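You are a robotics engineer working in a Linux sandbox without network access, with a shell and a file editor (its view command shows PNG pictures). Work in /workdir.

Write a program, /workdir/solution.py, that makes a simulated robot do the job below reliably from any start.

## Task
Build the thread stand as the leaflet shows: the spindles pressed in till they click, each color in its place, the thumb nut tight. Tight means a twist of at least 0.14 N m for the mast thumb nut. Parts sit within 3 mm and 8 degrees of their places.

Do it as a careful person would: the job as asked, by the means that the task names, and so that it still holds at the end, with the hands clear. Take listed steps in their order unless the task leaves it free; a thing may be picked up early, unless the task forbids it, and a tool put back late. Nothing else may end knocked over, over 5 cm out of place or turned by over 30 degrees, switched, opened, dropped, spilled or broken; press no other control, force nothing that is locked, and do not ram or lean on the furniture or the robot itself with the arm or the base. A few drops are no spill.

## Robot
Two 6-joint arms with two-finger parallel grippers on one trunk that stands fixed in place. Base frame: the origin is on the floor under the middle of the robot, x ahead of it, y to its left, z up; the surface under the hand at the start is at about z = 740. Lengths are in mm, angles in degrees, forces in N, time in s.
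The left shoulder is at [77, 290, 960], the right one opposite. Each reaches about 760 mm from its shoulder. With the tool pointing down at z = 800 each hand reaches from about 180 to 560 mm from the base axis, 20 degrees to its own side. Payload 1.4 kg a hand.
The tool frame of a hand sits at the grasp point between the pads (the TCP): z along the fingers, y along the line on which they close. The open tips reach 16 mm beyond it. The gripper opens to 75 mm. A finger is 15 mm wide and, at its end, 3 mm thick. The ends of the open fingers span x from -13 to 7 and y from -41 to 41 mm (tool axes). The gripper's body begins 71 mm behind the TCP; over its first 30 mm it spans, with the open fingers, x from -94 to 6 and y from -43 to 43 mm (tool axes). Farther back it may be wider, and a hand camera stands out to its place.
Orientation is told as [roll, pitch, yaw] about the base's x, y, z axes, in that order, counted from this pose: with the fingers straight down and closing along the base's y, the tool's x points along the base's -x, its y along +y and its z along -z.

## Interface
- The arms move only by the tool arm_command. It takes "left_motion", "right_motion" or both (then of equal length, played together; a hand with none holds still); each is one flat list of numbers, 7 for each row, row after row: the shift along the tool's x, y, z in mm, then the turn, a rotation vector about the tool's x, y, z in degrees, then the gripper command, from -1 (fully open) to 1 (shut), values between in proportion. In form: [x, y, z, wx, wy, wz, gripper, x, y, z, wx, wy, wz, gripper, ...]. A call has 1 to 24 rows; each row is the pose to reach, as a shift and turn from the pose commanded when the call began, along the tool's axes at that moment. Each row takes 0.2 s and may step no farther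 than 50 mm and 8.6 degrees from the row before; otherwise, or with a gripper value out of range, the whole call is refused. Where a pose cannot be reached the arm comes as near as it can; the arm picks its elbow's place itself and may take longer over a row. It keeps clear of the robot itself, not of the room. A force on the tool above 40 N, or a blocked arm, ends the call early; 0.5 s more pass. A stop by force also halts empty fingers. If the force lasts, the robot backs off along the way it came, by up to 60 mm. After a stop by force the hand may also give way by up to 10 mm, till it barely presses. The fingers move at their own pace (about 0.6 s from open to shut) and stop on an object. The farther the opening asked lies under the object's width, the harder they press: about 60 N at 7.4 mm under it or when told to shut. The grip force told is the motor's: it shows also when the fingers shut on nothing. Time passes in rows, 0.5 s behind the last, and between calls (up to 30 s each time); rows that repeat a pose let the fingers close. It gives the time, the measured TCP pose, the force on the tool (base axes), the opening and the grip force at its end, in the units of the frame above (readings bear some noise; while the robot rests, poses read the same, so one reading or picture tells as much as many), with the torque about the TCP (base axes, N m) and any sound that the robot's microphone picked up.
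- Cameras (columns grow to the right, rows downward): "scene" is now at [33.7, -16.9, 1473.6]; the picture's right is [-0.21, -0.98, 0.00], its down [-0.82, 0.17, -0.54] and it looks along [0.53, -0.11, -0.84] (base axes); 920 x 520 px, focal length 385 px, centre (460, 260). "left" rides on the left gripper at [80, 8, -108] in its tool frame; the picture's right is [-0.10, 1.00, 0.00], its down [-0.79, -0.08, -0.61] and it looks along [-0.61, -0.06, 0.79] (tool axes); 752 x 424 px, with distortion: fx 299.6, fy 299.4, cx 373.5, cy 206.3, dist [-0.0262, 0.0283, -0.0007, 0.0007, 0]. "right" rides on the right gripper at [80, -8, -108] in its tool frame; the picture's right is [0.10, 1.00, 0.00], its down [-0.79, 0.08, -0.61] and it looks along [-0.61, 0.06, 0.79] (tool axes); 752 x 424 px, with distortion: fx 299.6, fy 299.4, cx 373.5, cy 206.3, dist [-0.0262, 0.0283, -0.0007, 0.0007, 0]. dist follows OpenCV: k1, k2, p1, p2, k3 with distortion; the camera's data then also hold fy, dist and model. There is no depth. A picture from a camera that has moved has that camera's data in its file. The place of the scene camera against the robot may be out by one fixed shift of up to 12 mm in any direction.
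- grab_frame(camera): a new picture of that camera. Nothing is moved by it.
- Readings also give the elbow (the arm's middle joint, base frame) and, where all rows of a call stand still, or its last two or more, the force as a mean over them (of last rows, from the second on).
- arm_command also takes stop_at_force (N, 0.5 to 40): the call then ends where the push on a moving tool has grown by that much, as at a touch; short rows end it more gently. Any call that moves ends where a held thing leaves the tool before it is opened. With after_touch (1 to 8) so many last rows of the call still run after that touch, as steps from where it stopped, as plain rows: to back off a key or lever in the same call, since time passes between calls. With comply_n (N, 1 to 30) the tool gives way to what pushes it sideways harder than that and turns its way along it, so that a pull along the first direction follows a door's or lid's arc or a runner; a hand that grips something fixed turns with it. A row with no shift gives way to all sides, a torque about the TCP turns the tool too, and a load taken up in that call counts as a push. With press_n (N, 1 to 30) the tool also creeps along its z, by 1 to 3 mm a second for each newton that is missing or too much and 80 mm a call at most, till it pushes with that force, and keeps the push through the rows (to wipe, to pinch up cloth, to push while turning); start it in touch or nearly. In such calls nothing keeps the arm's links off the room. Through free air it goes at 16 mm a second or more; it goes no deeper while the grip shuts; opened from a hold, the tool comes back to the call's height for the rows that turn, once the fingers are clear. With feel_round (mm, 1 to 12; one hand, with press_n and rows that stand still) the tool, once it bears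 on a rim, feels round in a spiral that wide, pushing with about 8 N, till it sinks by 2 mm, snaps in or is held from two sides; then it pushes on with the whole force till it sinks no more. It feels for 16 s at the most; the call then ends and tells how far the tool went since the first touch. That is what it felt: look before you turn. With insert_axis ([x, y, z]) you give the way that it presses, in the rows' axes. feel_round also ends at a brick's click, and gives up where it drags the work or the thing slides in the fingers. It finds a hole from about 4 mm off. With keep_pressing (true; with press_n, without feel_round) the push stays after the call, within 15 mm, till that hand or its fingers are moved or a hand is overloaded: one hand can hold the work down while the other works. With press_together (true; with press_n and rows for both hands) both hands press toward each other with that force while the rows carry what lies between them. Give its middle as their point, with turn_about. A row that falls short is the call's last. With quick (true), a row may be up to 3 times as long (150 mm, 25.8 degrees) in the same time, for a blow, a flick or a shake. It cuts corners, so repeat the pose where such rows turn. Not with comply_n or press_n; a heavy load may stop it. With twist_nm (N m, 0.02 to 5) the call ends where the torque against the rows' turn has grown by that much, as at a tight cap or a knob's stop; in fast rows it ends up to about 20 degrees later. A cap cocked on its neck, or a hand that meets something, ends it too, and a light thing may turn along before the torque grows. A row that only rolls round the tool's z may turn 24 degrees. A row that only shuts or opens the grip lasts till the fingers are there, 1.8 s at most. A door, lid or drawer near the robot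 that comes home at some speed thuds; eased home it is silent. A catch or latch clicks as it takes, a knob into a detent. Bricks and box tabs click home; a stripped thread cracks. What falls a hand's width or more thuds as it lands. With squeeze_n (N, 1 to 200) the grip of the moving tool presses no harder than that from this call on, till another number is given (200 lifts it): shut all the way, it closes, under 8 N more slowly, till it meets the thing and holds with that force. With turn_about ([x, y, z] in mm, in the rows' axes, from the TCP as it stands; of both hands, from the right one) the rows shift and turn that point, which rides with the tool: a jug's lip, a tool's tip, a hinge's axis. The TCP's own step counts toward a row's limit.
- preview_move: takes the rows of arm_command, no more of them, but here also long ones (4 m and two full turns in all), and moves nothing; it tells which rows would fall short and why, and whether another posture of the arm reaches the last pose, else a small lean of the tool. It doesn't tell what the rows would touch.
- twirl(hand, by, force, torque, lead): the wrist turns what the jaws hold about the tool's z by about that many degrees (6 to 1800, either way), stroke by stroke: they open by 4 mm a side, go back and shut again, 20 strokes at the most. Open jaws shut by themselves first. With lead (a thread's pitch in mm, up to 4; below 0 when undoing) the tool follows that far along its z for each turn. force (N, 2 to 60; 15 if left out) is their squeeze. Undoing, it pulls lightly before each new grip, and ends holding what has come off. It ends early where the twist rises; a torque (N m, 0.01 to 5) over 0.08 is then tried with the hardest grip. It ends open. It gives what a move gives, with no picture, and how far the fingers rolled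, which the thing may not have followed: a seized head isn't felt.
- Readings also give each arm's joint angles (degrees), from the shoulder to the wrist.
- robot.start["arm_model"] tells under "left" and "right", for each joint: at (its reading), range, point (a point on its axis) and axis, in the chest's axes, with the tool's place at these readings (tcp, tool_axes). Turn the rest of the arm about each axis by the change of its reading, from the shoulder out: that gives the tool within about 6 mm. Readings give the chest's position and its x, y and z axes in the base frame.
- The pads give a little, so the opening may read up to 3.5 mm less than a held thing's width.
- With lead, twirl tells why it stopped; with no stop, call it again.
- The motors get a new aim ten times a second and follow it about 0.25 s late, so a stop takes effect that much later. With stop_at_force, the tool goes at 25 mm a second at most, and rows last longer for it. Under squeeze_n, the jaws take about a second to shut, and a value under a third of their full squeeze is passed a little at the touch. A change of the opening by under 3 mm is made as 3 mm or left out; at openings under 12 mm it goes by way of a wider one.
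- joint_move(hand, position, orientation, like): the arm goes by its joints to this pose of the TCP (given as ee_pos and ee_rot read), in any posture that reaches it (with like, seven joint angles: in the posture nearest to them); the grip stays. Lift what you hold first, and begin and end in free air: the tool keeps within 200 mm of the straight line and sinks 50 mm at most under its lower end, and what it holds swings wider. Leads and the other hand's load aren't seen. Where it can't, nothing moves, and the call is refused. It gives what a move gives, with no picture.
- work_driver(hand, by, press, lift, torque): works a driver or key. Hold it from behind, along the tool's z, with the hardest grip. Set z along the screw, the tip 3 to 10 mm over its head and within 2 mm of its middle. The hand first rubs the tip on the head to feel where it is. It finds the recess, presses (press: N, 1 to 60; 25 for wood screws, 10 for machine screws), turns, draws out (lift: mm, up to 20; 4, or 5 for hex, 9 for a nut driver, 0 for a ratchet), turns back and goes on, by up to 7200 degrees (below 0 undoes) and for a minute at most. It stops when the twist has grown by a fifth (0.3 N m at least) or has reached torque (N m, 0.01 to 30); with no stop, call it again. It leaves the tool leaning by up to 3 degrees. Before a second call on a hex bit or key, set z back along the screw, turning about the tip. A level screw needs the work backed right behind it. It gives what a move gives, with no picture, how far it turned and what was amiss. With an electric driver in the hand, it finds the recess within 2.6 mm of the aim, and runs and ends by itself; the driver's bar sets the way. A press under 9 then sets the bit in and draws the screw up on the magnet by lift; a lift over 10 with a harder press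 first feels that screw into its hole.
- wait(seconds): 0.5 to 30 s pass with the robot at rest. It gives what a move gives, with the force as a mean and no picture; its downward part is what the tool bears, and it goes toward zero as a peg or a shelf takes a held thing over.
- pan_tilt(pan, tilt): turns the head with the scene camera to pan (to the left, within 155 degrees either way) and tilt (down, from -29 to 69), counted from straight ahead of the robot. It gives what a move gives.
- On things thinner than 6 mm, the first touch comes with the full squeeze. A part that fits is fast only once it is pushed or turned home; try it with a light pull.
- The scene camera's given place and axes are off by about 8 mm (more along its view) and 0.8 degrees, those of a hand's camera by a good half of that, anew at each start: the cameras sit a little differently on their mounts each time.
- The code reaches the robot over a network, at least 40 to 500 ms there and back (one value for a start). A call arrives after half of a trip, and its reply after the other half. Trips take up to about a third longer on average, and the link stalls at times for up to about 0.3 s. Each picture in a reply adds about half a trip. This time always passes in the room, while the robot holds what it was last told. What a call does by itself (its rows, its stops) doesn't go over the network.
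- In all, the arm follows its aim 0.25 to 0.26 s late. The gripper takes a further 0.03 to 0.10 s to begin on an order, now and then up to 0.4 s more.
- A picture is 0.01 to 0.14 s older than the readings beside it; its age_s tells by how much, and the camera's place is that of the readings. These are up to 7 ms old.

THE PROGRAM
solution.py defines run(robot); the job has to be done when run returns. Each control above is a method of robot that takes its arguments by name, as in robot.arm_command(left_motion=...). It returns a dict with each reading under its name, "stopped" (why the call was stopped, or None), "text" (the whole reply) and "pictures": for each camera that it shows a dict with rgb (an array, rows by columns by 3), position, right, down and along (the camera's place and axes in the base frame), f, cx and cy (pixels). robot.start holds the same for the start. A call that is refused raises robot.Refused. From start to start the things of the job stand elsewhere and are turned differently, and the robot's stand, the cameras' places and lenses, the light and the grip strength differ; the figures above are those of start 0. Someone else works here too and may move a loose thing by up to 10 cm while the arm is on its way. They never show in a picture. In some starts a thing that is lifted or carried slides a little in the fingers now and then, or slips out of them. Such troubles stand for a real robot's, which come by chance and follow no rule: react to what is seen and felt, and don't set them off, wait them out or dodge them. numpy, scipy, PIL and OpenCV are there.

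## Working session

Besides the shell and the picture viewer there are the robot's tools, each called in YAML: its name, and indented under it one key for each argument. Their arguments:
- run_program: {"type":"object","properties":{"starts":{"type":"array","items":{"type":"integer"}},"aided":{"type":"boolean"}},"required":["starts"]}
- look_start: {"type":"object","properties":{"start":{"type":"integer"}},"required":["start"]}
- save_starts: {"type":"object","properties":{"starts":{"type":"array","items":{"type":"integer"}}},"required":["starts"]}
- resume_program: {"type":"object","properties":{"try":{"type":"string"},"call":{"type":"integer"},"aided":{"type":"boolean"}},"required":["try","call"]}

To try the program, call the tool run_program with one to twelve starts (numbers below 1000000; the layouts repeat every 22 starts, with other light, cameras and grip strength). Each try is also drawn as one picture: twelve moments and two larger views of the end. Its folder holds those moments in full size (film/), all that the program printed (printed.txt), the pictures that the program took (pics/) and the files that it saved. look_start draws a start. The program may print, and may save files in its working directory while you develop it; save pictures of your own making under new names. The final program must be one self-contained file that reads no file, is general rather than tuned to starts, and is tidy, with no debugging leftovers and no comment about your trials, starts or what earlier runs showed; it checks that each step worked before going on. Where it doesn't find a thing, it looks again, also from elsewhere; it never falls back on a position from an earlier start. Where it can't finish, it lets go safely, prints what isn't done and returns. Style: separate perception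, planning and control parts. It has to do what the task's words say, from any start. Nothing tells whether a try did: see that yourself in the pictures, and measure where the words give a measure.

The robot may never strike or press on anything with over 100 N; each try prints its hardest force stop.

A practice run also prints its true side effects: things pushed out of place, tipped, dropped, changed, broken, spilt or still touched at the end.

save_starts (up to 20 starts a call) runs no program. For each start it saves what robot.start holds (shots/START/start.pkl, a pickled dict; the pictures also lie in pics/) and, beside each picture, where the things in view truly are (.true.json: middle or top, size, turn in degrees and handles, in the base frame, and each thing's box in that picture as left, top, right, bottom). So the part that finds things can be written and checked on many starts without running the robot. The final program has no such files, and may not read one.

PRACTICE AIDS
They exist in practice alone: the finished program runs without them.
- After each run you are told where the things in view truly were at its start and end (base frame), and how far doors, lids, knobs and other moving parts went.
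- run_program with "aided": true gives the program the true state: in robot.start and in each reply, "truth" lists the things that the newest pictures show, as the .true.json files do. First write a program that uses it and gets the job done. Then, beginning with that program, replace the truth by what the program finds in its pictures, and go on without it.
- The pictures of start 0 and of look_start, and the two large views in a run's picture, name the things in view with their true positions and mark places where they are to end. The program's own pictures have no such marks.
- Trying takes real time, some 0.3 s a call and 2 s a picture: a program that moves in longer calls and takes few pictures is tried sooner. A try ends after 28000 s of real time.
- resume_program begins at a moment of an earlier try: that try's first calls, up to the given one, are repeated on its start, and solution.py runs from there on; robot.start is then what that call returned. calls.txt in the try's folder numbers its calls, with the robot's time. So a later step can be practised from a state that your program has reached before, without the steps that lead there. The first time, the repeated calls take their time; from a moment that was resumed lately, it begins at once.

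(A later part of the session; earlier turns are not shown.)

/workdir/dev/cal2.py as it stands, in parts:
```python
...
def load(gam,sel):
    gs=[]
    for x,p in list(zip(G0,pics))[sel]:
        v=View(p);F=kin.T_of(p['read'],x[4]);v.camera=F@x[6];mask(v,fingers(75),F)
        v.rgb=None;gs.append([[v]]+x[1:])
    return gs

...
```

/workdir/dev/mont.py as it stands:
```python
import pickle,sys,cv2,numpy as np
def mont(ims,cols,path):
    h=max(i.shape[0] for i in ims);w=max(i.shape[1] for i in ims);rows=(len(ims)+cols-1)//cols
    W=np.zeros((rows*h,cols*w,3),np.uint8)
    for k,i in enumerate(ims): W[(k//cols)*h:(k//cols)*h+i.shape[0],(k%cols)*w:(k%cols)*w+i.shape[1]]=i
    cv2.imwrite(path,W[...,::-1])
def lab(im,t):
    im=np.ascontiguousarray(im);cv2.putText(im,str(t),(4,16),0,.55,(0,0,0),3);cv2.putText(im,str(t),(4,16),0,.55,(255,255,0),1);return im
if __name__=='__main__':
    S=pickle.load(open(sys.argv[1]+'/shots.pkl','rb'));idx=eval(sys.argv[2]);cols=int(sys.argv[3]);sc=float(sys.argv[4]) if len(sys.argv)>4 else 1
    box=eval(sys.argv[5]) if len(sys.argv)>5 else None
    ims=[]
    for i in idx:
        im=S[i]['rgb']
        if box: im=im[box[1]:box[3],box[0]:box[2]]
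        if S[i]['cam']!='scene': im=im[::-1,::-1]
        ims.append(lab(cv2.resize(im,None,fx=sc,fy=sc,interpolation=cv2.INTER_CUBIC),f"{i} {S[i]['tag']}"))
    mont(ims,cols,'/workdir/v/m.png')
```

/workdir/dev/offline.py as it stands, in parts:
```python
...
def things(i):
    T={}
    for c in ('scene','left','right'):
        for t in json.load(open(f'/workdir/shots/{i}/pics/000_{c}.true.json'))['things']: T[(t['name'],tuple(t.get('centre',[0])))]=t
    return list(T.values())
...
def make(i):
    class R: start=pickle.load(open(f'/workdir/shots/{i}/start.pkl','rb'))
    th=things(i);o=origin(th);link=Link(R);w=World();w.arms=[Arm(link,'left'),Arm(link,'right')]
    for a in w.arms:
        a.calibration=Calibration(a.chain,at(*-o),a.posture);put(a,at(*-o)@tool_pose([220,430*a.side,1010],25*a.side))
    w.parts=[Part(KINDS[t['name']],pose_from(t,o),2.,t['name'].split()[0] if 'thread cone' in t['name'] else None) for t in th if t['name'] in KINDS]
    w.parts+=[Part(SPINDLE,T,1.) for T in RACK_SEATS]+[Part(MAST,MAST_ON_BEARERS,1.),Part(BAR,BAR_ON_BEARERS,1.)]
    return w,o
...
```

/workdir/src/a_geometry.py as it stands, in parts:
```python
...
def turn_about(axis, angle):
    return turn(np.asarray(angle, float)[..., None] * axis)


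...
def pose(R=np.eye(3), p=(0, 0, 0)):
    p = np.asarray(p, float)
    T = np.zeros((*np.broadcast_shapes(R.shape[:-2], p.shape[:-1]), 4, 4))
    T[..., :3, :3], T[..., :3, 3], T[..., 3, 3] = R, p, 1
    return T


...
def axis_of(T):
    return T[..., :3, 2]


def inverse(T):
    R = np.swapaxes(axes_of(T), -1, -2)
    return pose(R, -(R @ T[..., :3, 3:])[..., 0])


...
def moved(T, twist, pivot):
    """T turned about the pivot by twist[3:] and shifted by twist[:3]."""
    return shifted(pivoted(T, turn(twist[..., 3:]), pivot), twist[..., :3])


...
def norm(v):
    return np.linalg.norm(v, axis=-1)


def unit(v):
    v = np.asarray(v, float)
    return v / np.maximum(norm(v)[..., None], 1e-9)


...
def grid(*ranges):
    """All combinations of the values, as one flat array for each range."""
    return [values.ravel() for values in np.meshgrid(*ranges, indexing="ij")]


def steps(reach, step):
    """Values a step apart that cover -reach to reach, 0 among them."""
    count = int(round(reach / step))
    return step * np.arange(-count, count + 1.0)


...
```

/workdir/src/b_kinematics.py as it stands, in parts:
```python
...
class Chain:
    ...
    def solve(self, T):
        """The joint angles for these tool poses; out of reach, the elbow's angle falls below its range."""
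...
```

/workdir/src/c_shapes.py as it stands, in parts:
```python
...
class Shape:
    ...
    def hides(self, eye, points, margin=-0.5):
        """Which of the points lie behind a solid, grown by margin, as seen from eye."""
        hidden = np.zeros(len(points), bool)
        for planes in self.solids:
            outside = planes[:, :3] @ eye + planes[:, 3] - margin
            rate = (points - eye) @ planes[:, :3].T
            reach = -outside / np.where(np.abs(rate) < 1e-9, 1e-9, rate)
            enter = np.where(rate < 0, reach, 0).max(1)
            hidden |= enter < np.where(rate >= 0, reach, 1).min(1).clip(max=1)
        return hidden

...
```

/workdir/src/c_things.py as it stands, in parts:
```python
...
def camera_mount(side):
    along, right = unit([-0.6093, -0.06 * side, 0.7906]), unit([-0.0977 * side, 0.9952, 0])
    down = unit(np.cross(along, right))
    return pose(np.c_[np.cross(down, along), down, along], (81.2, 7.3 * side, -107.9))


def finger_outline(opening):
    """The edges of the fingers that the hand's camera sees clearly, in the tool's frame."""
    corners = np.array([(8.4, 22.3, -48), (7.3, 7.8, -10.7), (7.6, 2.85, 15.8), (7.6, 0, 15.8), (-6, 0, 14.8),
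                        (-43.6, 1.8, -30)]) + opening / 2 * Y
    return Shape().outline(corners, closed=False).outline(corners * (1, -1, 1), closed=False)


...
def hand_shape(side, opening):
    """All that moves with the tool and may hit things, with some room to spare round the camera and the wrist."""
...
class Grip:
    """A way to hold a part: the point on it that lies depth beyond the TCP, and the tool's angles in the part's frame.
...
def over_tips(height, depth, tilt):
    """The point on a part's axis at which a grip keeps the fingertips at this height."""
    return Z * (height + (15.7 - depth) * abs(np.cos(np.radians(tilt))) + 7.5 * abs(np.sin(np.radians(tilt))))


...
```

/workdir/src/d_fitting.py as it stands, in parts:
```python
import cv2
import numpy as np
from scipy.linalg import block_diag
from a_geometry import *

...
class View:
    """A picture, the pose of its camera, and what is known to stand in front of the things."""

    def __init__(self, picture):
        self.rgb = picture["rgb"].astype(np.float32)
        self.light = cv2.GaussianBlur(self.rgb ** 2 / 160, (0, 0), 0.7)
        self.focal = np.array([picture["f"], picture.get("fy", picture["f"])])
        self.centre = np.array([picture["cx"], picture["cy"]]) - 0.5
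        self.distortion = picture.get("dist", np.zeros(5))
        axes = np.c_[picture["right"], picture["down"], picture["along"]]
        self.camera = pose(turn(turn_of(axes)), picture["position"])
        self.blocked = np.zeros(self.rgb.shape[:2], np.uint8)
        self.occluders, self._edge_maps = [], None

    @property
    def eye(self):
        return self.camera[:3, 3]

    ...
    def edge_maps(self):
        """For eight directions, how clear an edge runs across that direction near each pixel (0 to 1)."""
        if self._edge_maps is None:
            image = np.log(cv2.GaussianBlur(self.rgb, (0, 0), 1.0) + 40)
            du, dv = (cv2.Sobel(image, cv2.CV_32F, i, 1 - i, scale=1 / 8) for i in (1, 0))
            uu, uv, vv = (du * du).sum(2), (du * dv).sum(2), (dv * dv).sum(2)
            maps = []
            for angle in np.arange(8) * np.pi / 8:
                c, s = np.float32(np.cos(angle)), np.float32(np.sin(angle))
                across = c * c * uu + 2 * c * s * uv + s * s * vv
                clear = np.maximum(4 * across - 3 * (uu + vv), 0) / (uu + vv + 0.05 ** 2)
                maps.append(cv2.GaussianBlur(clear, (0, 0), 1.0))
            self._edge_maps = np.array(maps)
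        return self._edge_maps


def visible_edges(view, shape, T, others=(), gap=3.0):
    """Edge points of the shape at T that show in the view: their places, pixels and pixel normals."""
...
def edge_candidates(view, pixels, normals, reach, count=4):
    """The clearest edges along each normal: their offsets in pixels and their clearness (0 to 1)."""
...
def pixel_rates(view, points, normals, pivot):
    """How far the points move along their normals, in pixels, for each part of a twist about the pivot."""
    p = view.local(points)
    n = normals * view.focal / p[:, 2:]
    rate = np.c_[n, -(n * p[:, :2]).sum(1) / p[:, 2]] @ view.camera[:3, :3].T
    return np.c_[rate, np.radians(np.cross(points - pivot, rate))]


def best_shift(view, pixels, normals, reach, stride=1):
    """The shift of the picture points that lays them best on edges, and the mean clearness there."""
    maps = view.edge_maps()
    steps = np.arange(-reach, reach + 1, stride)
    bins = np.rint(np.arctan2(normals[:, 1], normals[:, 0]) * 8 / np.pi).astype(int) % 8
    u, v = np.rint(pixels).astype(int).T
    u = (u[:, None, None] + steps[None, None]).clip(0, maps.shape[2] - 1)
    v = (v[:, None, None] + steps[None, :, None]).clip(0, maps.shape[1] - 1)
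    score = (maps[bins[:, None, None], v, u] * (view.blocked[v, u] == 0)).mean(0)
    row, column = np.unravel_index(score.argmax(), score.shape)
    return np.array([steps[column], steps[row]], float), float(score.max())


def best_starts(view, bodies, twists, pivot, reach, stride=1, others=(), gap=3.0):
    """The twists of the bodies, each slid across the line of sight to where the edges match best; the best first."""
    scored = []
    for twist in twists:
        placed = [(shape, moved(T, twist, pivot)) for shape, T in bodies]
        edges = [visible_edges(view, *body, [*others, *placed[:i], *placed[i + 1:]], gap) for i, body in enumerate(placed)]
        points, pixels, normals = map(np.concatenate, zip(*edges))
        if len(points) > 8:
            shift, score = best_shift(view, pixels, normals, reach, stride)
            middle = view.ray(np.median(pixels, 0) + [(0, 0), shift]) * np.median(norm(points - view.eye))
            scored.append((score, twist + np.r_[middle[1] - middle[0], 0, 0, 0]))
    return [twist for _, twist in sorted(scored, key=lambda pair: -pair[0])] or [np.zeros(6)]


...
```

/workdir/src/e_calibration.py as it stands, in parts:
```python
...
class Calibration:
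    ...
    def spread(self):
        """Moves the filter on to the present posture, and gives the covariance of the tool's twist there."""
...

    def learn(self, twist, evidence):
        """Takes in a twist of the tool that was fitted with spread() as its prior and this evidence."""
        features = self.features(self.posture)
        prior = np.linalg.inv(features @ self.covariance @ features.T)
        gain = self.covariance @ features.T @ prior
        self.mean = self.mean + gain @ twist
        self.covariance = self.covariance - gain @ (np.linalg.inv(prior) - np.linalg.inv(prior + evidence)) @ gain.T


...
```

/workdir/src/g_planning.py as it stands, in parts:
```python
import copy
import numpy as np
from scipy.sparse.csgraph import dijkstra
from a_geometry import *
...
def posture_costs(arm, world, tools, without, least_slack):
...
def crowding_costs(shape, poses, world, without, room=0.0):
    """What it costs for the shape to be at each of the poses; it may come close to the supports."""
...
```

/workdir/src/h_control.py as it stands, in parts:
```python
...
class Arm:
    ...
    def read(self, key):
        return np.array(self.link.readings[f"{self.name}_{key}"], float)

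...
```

```bash
cd /workdir; sed -n '40,70p;130,150p' runs/016_start11/calls.txt | cut -c1-160; python3 - <<'E'
import json
d=json.load(open('shots/11/pics/000_scene.true.json'))
for t in d['things']: print({k:v for k,v in t.items() if k!='box'})
print([k for k in d])
E
```

```text
40 77.6 s grab_frame
41 79.3 s arm_command
42 83.2 s arm_command
43 89.0 s arm_command
44 92.3 s arm_command
45 92.4 s grab_frame
46 92.7 s grab_frame
47 96.2 s arm_command
48 97.4 s arm_command
49 97.5 s grab_frame
50 97.8 s grab_frame
51 99.8 s arm_command
52 101.3 s arm_command
53 102.8 s arm_command
54 104.2 s arm_command
55 106.0 s arm_command
56 107.4 s arm_command
57 108.9 s arm_command
58 110.3 s arm_command
59 111.7 s arm_command
60 117.7 s arm_command
61 119.5 s arm_command
62 122.5 s arm_command
63 123.5 s arm_command
64 127.1 s arm_command
65 127.2 s grab_frame
66 127.5 s grab_frame
67 133.2 s arm_command
68 134.2 s arm_command
69 135.6 s arm_command
70 139.4 s arm_command
130 229.6 s grab_frame
131 229.8 s grab_frame
132 233.9 s arm_command
133 237.3 s arm_command
134 238.3 s arm_command
135 240.3 s arm_command
136 242.3 s arm_command
137 246.1 s arm_command
138 246.2 s grab_frame
139 249.5 s arm_command
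140 249.6 s grab_frame
141 251.7 s arm_command
142 252.9 s arm_command
143 253.9 s arm_command
144 255.2 s arm_command
145 258.0 s arm_command
146 258.1 s grab_frame
147 261.7 s arm_command
148 263.9 s arm_command
149 269.6 s arm_command
150 271.2 s arm_command
{'name': 'cone holder', 'centre': [566.0, 268.0, 765.0], 'size': [42.0, 42.0, 29.0], 'yaw': 33.0, 'tilt': 0, 'foot_top_z': [751.0, 780.0]}
{'name': 'red thread cone', 'centre': [570.0, -309.0, 780.0], 'size': [44.0, 44.0, 58.0], 'yaw': 59.0, 'tilt': 0, 'foot_top_z': [751.0, 809.0]}
{'name': 'cone holder', 'centre': [417.0, 263.0, 762.0], 'size': [42.0, 42.0, 29.0], 'yaw': -17.0, 'tilt': 26, 'foot_top_z': [737.0, 786.0]}
{'name': 'yellow thread cone', 'centre': [507.0, -376.0, 769.0], 'size': [44.0, 44.0, 58.0], 'yaw': -5.0, 'tilt': 0, 'foot_top_z': [740.0, 798.0]}
{'name': 'cone holder', 'centre': [473.0, 386.0, 765.0], 'size': [42.0, 42.0, 29.0], 'yaw': 144.0, 'tilt': 0, 'foot_top_z': [751.0, 780.0]}
{'name': 'blue thread cone', 'centre': [474.0, -234.0, 780.0], 'size': [44.0, 44.0, 58.0], 'yaw': 144.0, 'tilt': 0, 'foot_top_z': [751.0, 809.0]}
{'name': 'square mast', 'centre': [638.0, 214.0, 765.0], 'size': [12.0, 12.0, 211.0], 'yaw': 44.0, 'tilt': 90, 'foot_top_z': [759.0, 771.0]}
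{'name': 'guide bar', 'centre': [627.0, -170.0, 763.0], 'size': [176.0, 79.0, 8.0], 'yaw': -90.0, 'tilt': 0, 'foot_top_z': [759.0, 767.0]}
{'name': 'wound bobbin', 'centre': [628.0, 55.0, 757.0], 'size': [21.0, 20.0, 12.0], 'yaw': -90.0, 'tilt': 0, 'foot_top_z': [751.0, 763.0]}
{'name': 'spindle', 'centre': [473.0, 282.0, 797.0], 'size': [16.0, 16.0, 88.0], 'yaw': -90.0, 'tilt': 0, 'foot_top_z': [753.0, 841.0]}
{'name': 'spindle', 'centre': [473.0, 240.0, 797.0], 'size': [16.0, 16.0, 88.0], 'yaw': -90.0, 'tilt': 0, 'foot_top_z': [753.0, 841.0]}
{'name': 'spindle', 'centre': [473.0, 198.0, 797.0], 'size': [16.0, 16.0, 88.0], 'yaw': -90.0, 'tilt': 0, 'foot_top_z': [753.0, 841.0]}
{'name': 'mast thumb nut', 'centre': [396.0, -28.0, 747.0], 'size': [28.0, 28.0, 15.0], 'yaw': 95.0, 'tilt': 0, 'foot_top_z': [740.0, 755.0]}
{'name': 'thread stand base', 'centre': [505.0, 30.0, 771.0], 'size': [220.0, 113.0, 40.0], 'yaw': -90.0, 'tilt': 0, 'foot_top_z': [751.0, 791.0]}
{'name': 'thread stand parts board', 'centre': [558.0, 30.0, 753.0], 'size': [720.0, 260.0, 27.0], 'yaw': -90.0, 'tilt': 0, 'foot_top_z': [740.0, 767.0]}
['time_s', 'things']
```

```bash
cd /workdir; export OMP_NUM_THREADS=1 OPENBLAS_NUM_THREADS=1; cat > /tmp/strokes.py <<'E'
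import sys;sys.path[:0]=['/workdir/src','/workdir/dev']
from offline import *
for i in (0,1,2,5,8,11,12):
    w,o=make(i);of=lambda k:[p for p in w.parts if p.kind is k]
    jobs=[(p,BOBBIN_SEAT) for p in of(BOBBIN)]+[(of(MAST)[0],MAST_SEAT)]+list(zip(of(SPINDLE),SPINDLE_SEATS))
    jobs+=[(p,s@at(0,0,4)) for p,s in zip(of(HOLDER),SPINDLE_SEATS)]+[(p,s@at(0,0,8)) for p,s in zip(of(CONE),SPINDLE_SEATS)]
    jobs+=[(of(BAR)[0],MAST_SEAT@at(0,0,191))]+[(p,MAST_SEAT@at(0,0,199)) for p in of(NUT)]
    for p,g in jobs: p.T=g;p.doubt=1
    nut=of(NUT)[0];print(i,o)
    for a in w.arms:
        s=a.name[0]
        for tilt in (20,30,40,45,50,55,60,70,80):
            g=Grip(over_tips(3,10,tilt),28,10,tilt);an=np.arange(-180,180,4.)
            tools=nut.T@pose(turn_about(Z,an))@g.holding
            c=posture_costs(a,w,tools,[nut,*w.arms],4.);f=np.isfinite(c)
            c[f]+=crowding_costs(hand_shape(a.side,36),tools[f],w,[nut,*w.arms]);f=np.isfinite(c)
            s+=f' | {tilt}: '+(f'{an[f].min():.0f}..{an[f].max():.0f}({f.sum()*4})' if f.any() else '-')
        print(s)
E
python3 /tmp/strokes.py
```

```text
0 [ 504.5 -121.   751. ]
l | 20: - | 30: - | 40: - | 45: - | 50: -60..-20(44) | 55: -72..-8(68) | 60: -80..0(84) | 70: -92..8(104) | 80: -100..16(120)
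r | 20: - | 30: -32..72(108) | 40: -44..84(132) | 45: -44..84(132) | 50: -48..88(140) | 55: -48..88(140) | 60: -48..88(140) | 70: -52..92(148) | 80: -48..92(144)
1 [554.5 -21.  751. ]
l | 20: - | 30: - | 40: - | 45: -48..-16(36) | 50: -64..0(68) | 55: -72..8(84) | 60: -76..16(96) | 70: -88..24(116) | 80: -92..32(128)
r | 20: - | 30: - | 40: 16..40(28) | 45: -4..60(68) | 50: -12..68(84) | 55: -20..76(100) | 60: -24..80(108) | 70: -32..88(124) | 80: -36..92(132)
2 [454.5  30.  751. ]
l | 20: - | 30: -84..20(108) | 40: -96..32(132) | 45: -100..36(140) | 50: -100..36(140) | 55: -100..36(140) | 60: -104..40(148) | 70: -104..40(148) | 80: -100..36(140)
r | 20: - | 30: 12..64(56) | 40: -12..88(104) | 45: -20..92(116) | 50: -24..96(124) | 55: -24..100(128) | 60: -28..104(136) | 70: -32..104(140) | 80: -32..108(144)
5 [454.5 -70.  751. ]
l | 20: - | 30: - | 40: -80..-4(80) | 45: -88..8(100) | 50: -92..12(108) | 55: -96..16(116) | 60: -100..20(124) | 70: -104..24(132) | 80: -108..28(140)
r | 20: -12..68(84) | 30: -32..88(124) | 40: -40..96(140) | 45: -40..96(140) | 50: -44..100(148) | 55: -44..100(148) | 60: -44..100(148) | 70: -44..100(148) | 80: -40..96(140)
8 [454.5  80.  751. ]
l | 20: -72..16(92) | 30: -92..36(132) | 40: -96..44(144) | 45: -96..44(144) | 50: -100..44(148) | 55: -100..44(148) | 60: -100..44(148) | 70: -100..44(148) | 80: -96..44(144)
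r | 20: - | 30: - | 40: 8..76(72) | 45: -4..84(92) | 50: -8..92(104) | 55: -12..96(112) | 60: -16..100(120) | 70: -24..104(132) | 80: -24..108(136)
11 [504.5  29.  751. ]
l | 20: - | 30: -36..-20(20) | 40: -76..16(96) | 45: -84..24(112) | 50: -88..28(120) | 55: -92..32(128) | 60: -92..32(128) | 70: -96..36(136) | 80: -96..40(140)
r | 20: - | 30: - | 40: 4..64(64) | 45: -8..76(88) | 50: -12..80(96) | 55: -20..88(112) | 60: -24..92(120) | 70: -28..96(128) | 80: -32..100(136)
12 [504.5  80.  751. ]
l | 20: - | 30: -64..16(84) | 40: -80..32(116) | 45: -84..36(124) | 50: -88..40(132) | 55: -92..40(136) | 60: -92..44(140) | 70: -92..44(140) | 80: -96..44(144)
r | 20: - | 30: - | 40: - | 45: 16..60(48) | 50: 4..72(72) | 55: -4..80(88) | 60: -12..88(104) | 70: -20..96(120) | 80: -24..100(128)
```

```bash
cd /workdir; export OMP_NUM_THREADS=1; python3 - <<'E'
import sys;sys.path[:0]=['dev']
from mont import *
import json
ims=[]
for i in (1,4,6,9,10,12,14,15,18,19,26,44):
    im=cv2.imread(f'shots/{i}/pics/000_scene.png')[...,::-1]
    th=json.load(open(f'shots/{i}/pics/000_scene.true.json'))['things']
    b=[t for t in th if t['name']=='square mast'][0]['box'];cx=int(b[2]+35);cy=int(b[3]+20)
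    im=cv2.copyMakeBorder(im,200,200,200,200,0)[cy+200-95:cy+200+95,cx+200-215:cx+200+215]
    ims.append(lab(cv2.resize(im,None,fx=1.25,fy=1.25,interpolation=cv2.INTER_CUBIC),i))
mont(ims,3,'v/m.png')
E
```

```text
(no output)
```

View /workdir/v/m.png

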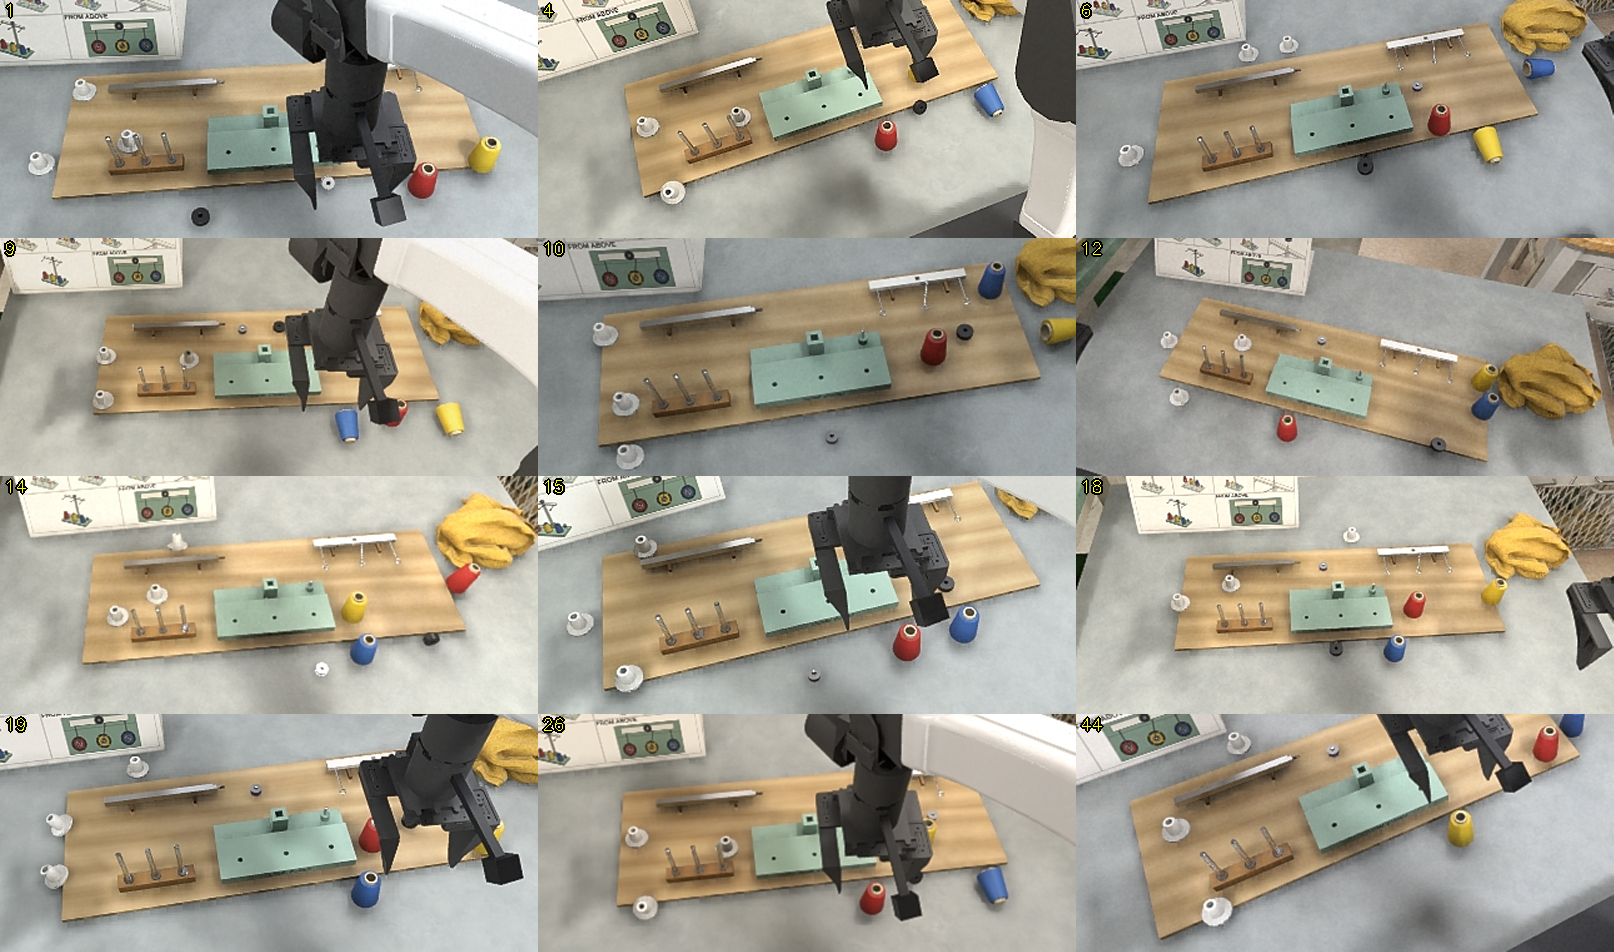

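```bash
cd /workdir; cp -r src /tmp/src_old; python3 - <<'E'
s=open('src/d_fitting.py').read()
head=s[:s.index('def best_starts')]
head=head.replace('import cv2\n','import copy\nimport cv2\n')
head=head.replace('''    """A picture, the pose of its camera, and what is known to stand in front of the things."""''','''    """A picture, the pose of its camera and how that may be off, and what is known to stand in front of the things."""''')
head=head.replace('''        self.occluders, self._edge_maps = [], None
''','''        self.occluders, self.freedoms, self._edge_maps = [], [], []

    def at(self, camera):
        view = copy.copy(self)
        view.camera = camera
        return view
''')
head=head.replace('''        if self._edge_maps is None:
''','''        if not self._edge_maps:
''').replace('''            maps = []
            for angle''','''            for angle''').replace('''                maps.append(cv2.GaussianBlur(clear, (0, 0), 1.0))
            self._edge_maps = np.array(maps)
        return self._edge_maps
''','''                self._edge_maps.append(cv2.GaussianBlur(clear, (0, 0), 1.0))
        return self._edge_maps
''')
a=head.index('def best_shift')
head=head[:a]+'''def best_shift(view, pixels, normals, reach):
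    """The shift of the picture points that lays them best on edges, and the mean clearness there."""
    shifts = steps(reach, 1 + reach // 24).astype(int)
    bins = np.rint(np.arctan2(normals[:, 1], normals[:, 0]) * 8 / np.pi).astype(int) % 8
    height, width = view.blocked.shape
    u, v = np.rint(pixels).astype(int).T
    u, v = (u[:, None, None] + shifts).clip(0, width - 1), (v[:, None, None] + shifts[:, None]).clip(0, height - 1)
    score = sum((edges[v[bins == i], u[bins == i]] * (view.blocked[v[bins == i], u[bins == i]] == 0)).sum(0)
                for i, edges in enumerate(view.edge_maps())) / len(pixels)
    row, column = np.unravel_index(score.argmax(), score.shape)
    return shifts[[column, row]], float(score.max())


'''
tail='''def scatter(shift, angle, axes=np.eye(3)):
    """The covariance of a twist with these spreads (numbers, or triples along the axes)."""
    return block_diag(*(axes * np.square(spread) @ axes.T for spread in (shift, angle)))


class Freedom:
    """A way in which things may be off: by a twist about the pivot with this covariance."""

    def __init__(self, pivot, covariance):
        variances, directions = np.linalg.eigh(covariance)
        self.pivot, self.covariance, self.basis = pivot, covariance, directions * np.sqrt(variances.clip(0))


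class Body:
    """A shape at a pose from which it may be off by its freedoms."""

    def __init__(self, shape, T, *freedoms):
        self.shape, self.T, self.freedoms = shape, T, freedoms


def displaced(T, freedoms, twists):
    for freedom in freedoms:
        T = moved(T, twists.get(freedom, np.zeros(6)), freedom.pivot)
    return T


class Outline:
    """The edges of a body that show in a view, and how fast they move with each of the freedoms."""

    def __init__(self, view, body, twists, freedoms, others, gap):
        self.view, self.body = view, body
        self.seen = view.at(displaced(view.camera, view.freedoms, twists))
        T = displaced(body.T, body.freedoms, twists)
        points, self.pixels, self.normals = visible_edges(self.seen, body.shape, T, others, gap)
        self.rates = np.zeros((len(points), 6 * len(freedoms)))
        for i, freedom in enumerate(freedoms):
            sign = (freedom in body.freedoms) - (freedom in view.freedoms)
            if sign:
                pivot = freedom.pivot + twists.get(freedom, np.zeros(6))[:3]
                self.rates[:, 6 * i:6 * i + 6] = sign * pixel_rates(self.seen, points, self.normals, pivot) @ freedom.basis


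def outlines(views, bodies, twists, freedoms, others, gap):
    placed = [(body.shape, displaced(body.T, body.freedoms, twists)) for body in bodies]
    every = [Outline(view, body, twists, freedoms, [*others, *placed[:i], *placed[i + 1:]], gap)
             for view in views for i, body in enumerate(bodies)]
    return [outline for outline in every if len(outline.pixels)]


def search(view, bodies, twists, freedom, reach, others=(), gap=3.0):
    """Slides the bodies' edges over the picture by one freedom. Gives the best match's score and twists."""
    seen = outlines([view], bodies, twists, [freedom], others, gap)
    if sum(len(outline.pixels) for outline in seen) < 8:
        return 0.0, twists
    pixels, normals, rates = (np.concatenate([getattr(outline, name) for outline in seen])
                              for name in ("pixels", "normals", "rates"))
    shift, score = best_shift(view, pixels, normals, int(reach))
    values = np.linalg.solve(rates.T @ rates + np.eye(6), rates.T @ normals @ shift)
    return score, {**twists, freedom: twists.get(freedom, 0) + freedom.basis @ values}


def best_of(scored, count):
    return [entry[1:] if len(entry) > 2 else entry[1] for entry in sorted(scored, key=lambda entry: -entry[0])[:count]]


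class Fit:
    """The twists of the views' and the bodies' freedoms at which the bodies' edges lie on those in the pictures."""

    def __init__(self, views, bodies, twists, others=(), blurs=(4, 2, 1, 0.6), gap=3.0):
        self.freedoms = list(dict.fromkeys(freedom for each in (*views, *bodies) for freedom in each.freedoms))
        basis = block_diag(*(freedom.basis for freedom in self.freedoms))
        self.values = np.linalg.pinv(basis, 1e-6) @ np.concatenate([twists.get(each, np.zeros(6)) for each in self.freedoms])
        self.twists, self.information = twists, np.eye(len(basis))
        for blur in blurs:
            self.outlines = outlines(views, bodies, self.twists, self.freedoms, others, gap)
            if self.outlines:
                self._improve(blur)
                self.twists = {**twists, **dict(zip(self.freedoms, (basis @ self.values).reshape(-1, 6)))}

    def _improve(self, blur):
        candidates = [edge_candidates(each.view, each.pixels, each.normals, int(2.5 * blur + 1.5)) for each in self.outlines]
        offsets, clear = map(np.concatenate, zip(*candidates))
        rates = np.concatenate([outline.rates for outline in self.outlines])
        counts = np.array([len(outline.pixels) for outline in self.outlines])
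        weights = np.repeat(1 / (1 + counts / 80), counts) / blur ** 2
        change = np.zeros(len(self.values))
        for _ in range(5):
            miss = offsets - (rates @ change)[:, None]
            likely = clear * np.exp(-0.5 * (miss / blur) ** 2)
            share = likely / (likely.sum(1, keepdims=True) + 0.15)
            weighted = rates.T * share.sum(1) * weights
            self.information = weighted @ rates + np.eye(len(change))
            wanted = (share * offsets).sum(1) / (share.sum(1) + 1e-9)
            change = np.linalg.solve(self.information, weighted @ wanted - self.values)
        self.values = self.values + change
        found = (clear * np.exp(-0.5 * (miss / 0.8) ** 2)).max(1)
        for outline, matches in zip(self.outlines, np.split(found, counts.cumsum())):
            outline.matches = matches

    def pose(self, body):
        return displaced(body.T, body.freedoms, self.twists)

    def covariance(self, freedom):
        block = slice(6 * self.freedoms.index(freedom), 6 * self.freedoms.index(freedom) + 6)
        return freedom.basis @ np.linalg.inv(self.information)[block, block] @ freedom.basis.T

    def matches(self, body=None, view=None):
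        """For each edge point that should show, how well it does (0 to 1)."""
        return np.concatenate([[], *(outline.matches for outline in self.outlines
                                     if body in (None, outline.body) and view in (None, outline.view))])

    def support(self, body=None, view=None):
        """The share of the edges that show where they should; a few points alone count for little."""
        matches = self.matches(body, view)
        return matches.sum() / (len(matches) + 8)

    @property
    def merit(self):
        return self.support() - 0.003 * self.values @ self.values
'''
open('src/d_fitting.py','w').write(head+tail)

s=open('src/c_shapes.py').read()
s=s.replace('''        hidden = np.zeros(len(points), bool)
        for planes in self.solids:
''','''        hidden = np.zeros(len(points), bool)
        if not (norm(np.cross(unit(points - eye), self.middle - eye)) < self.radius + 1).any():
            return hidden
        for planes in self.solids:
''')
open('src/c_shapes.py','w').write(s)

s=open('src/e_calibration.py').read()
s=s[:s.index('    def learn(self')]+'''    def learn(self, twist, covariance):
        """Takes in a twist of the tool that was fitted with spread() as its prior, and the covariance left."""
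        features = self.features(self.posture)
        prior = features @ self.covariance @ features.T
        gain = self.covariance @ features.T @ np.linalg.inv(prior)
        self.mean = self.mean + gain @ twist
        self.covariance = self.covariance - gain @ (prior - covariance) @ gain.T


def find_camera_mount(view, side, opening):
    """Where the camera sits on the gripper, from the fingers in its picture; None if they don't show well."""
    view.camera = camera_mount(side)
    freedom = Freedom(np.zeros(3), scatter(5, 0.4))
    fingers = Body(finger_outline(opening), np.eye(4), freedom)
    starts = [search(view, [fingers], {freedom: np.r_[axis_of(view.camera) * depth, 0, 0, 0]}, freedom, 30)
              for depth in steps(15, 3)]
    fit = Fit([view], [fingers], best_of(starts, 1)[0])
    return inverse(fit.pose(fingers)) @ view.camera if fit.support() > 0.55 else None


def anchor(view, bodies, others):
    """Fits the view's camera, which may be far off, to the bodies."""
    freedom, sight = view.freedoms[0], axis_of(view.camera)
    shift, angle = np.sqrt(np.diag(freedom.covariance).reshape(2, 3).mean(1))
    starts, blurs = [{}], (4, 3, 2, 1)
    if shift > 2 or angle > 0.5:
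        twists = [np.r_[sight * depth + np.radians(roll) * np.cross(sight, freedom.pivot - view.eye), sight * roll]
                  for depth, roll in zip(*grid(steps(2 * shift, 8), steps(2 * angle, 2.5)))]
        reach = min(5 * shift + 12 * angle, 70)
        starts += best_of([search(view, bodies, {freedom: twist}, freedom, reach, others, 7) for twist in twists], 3)
        blurs = (6, *blurs)
    return max((Fit([view], bodies, start, others, blurs, 4.0) for start in starts), key=lambda fit: fit.merit)
'''
s=s.replace('from scipy.linalg import block_diag\n','')
open('src/e_calibration.py','w').write(s)
E
grep -n "hides" src/*.py
```

```text
src/c_shapes.py:78:    def hides(self, eye, points, margin=-0.5):
src/d_fitting.py:104:    keep[keep] = ~shape.hides(eye, points[keep])
src/d_fitting.py:107:        keep[keep] = ~other.hides(apply(to_other, view.eye), apply(to_other, world[keep]), margin=0.3)
src/g_planning.py:190:        hidden = [shape.hides(apply(inverse(T), probe), apply(inverse(T), eyes))
```

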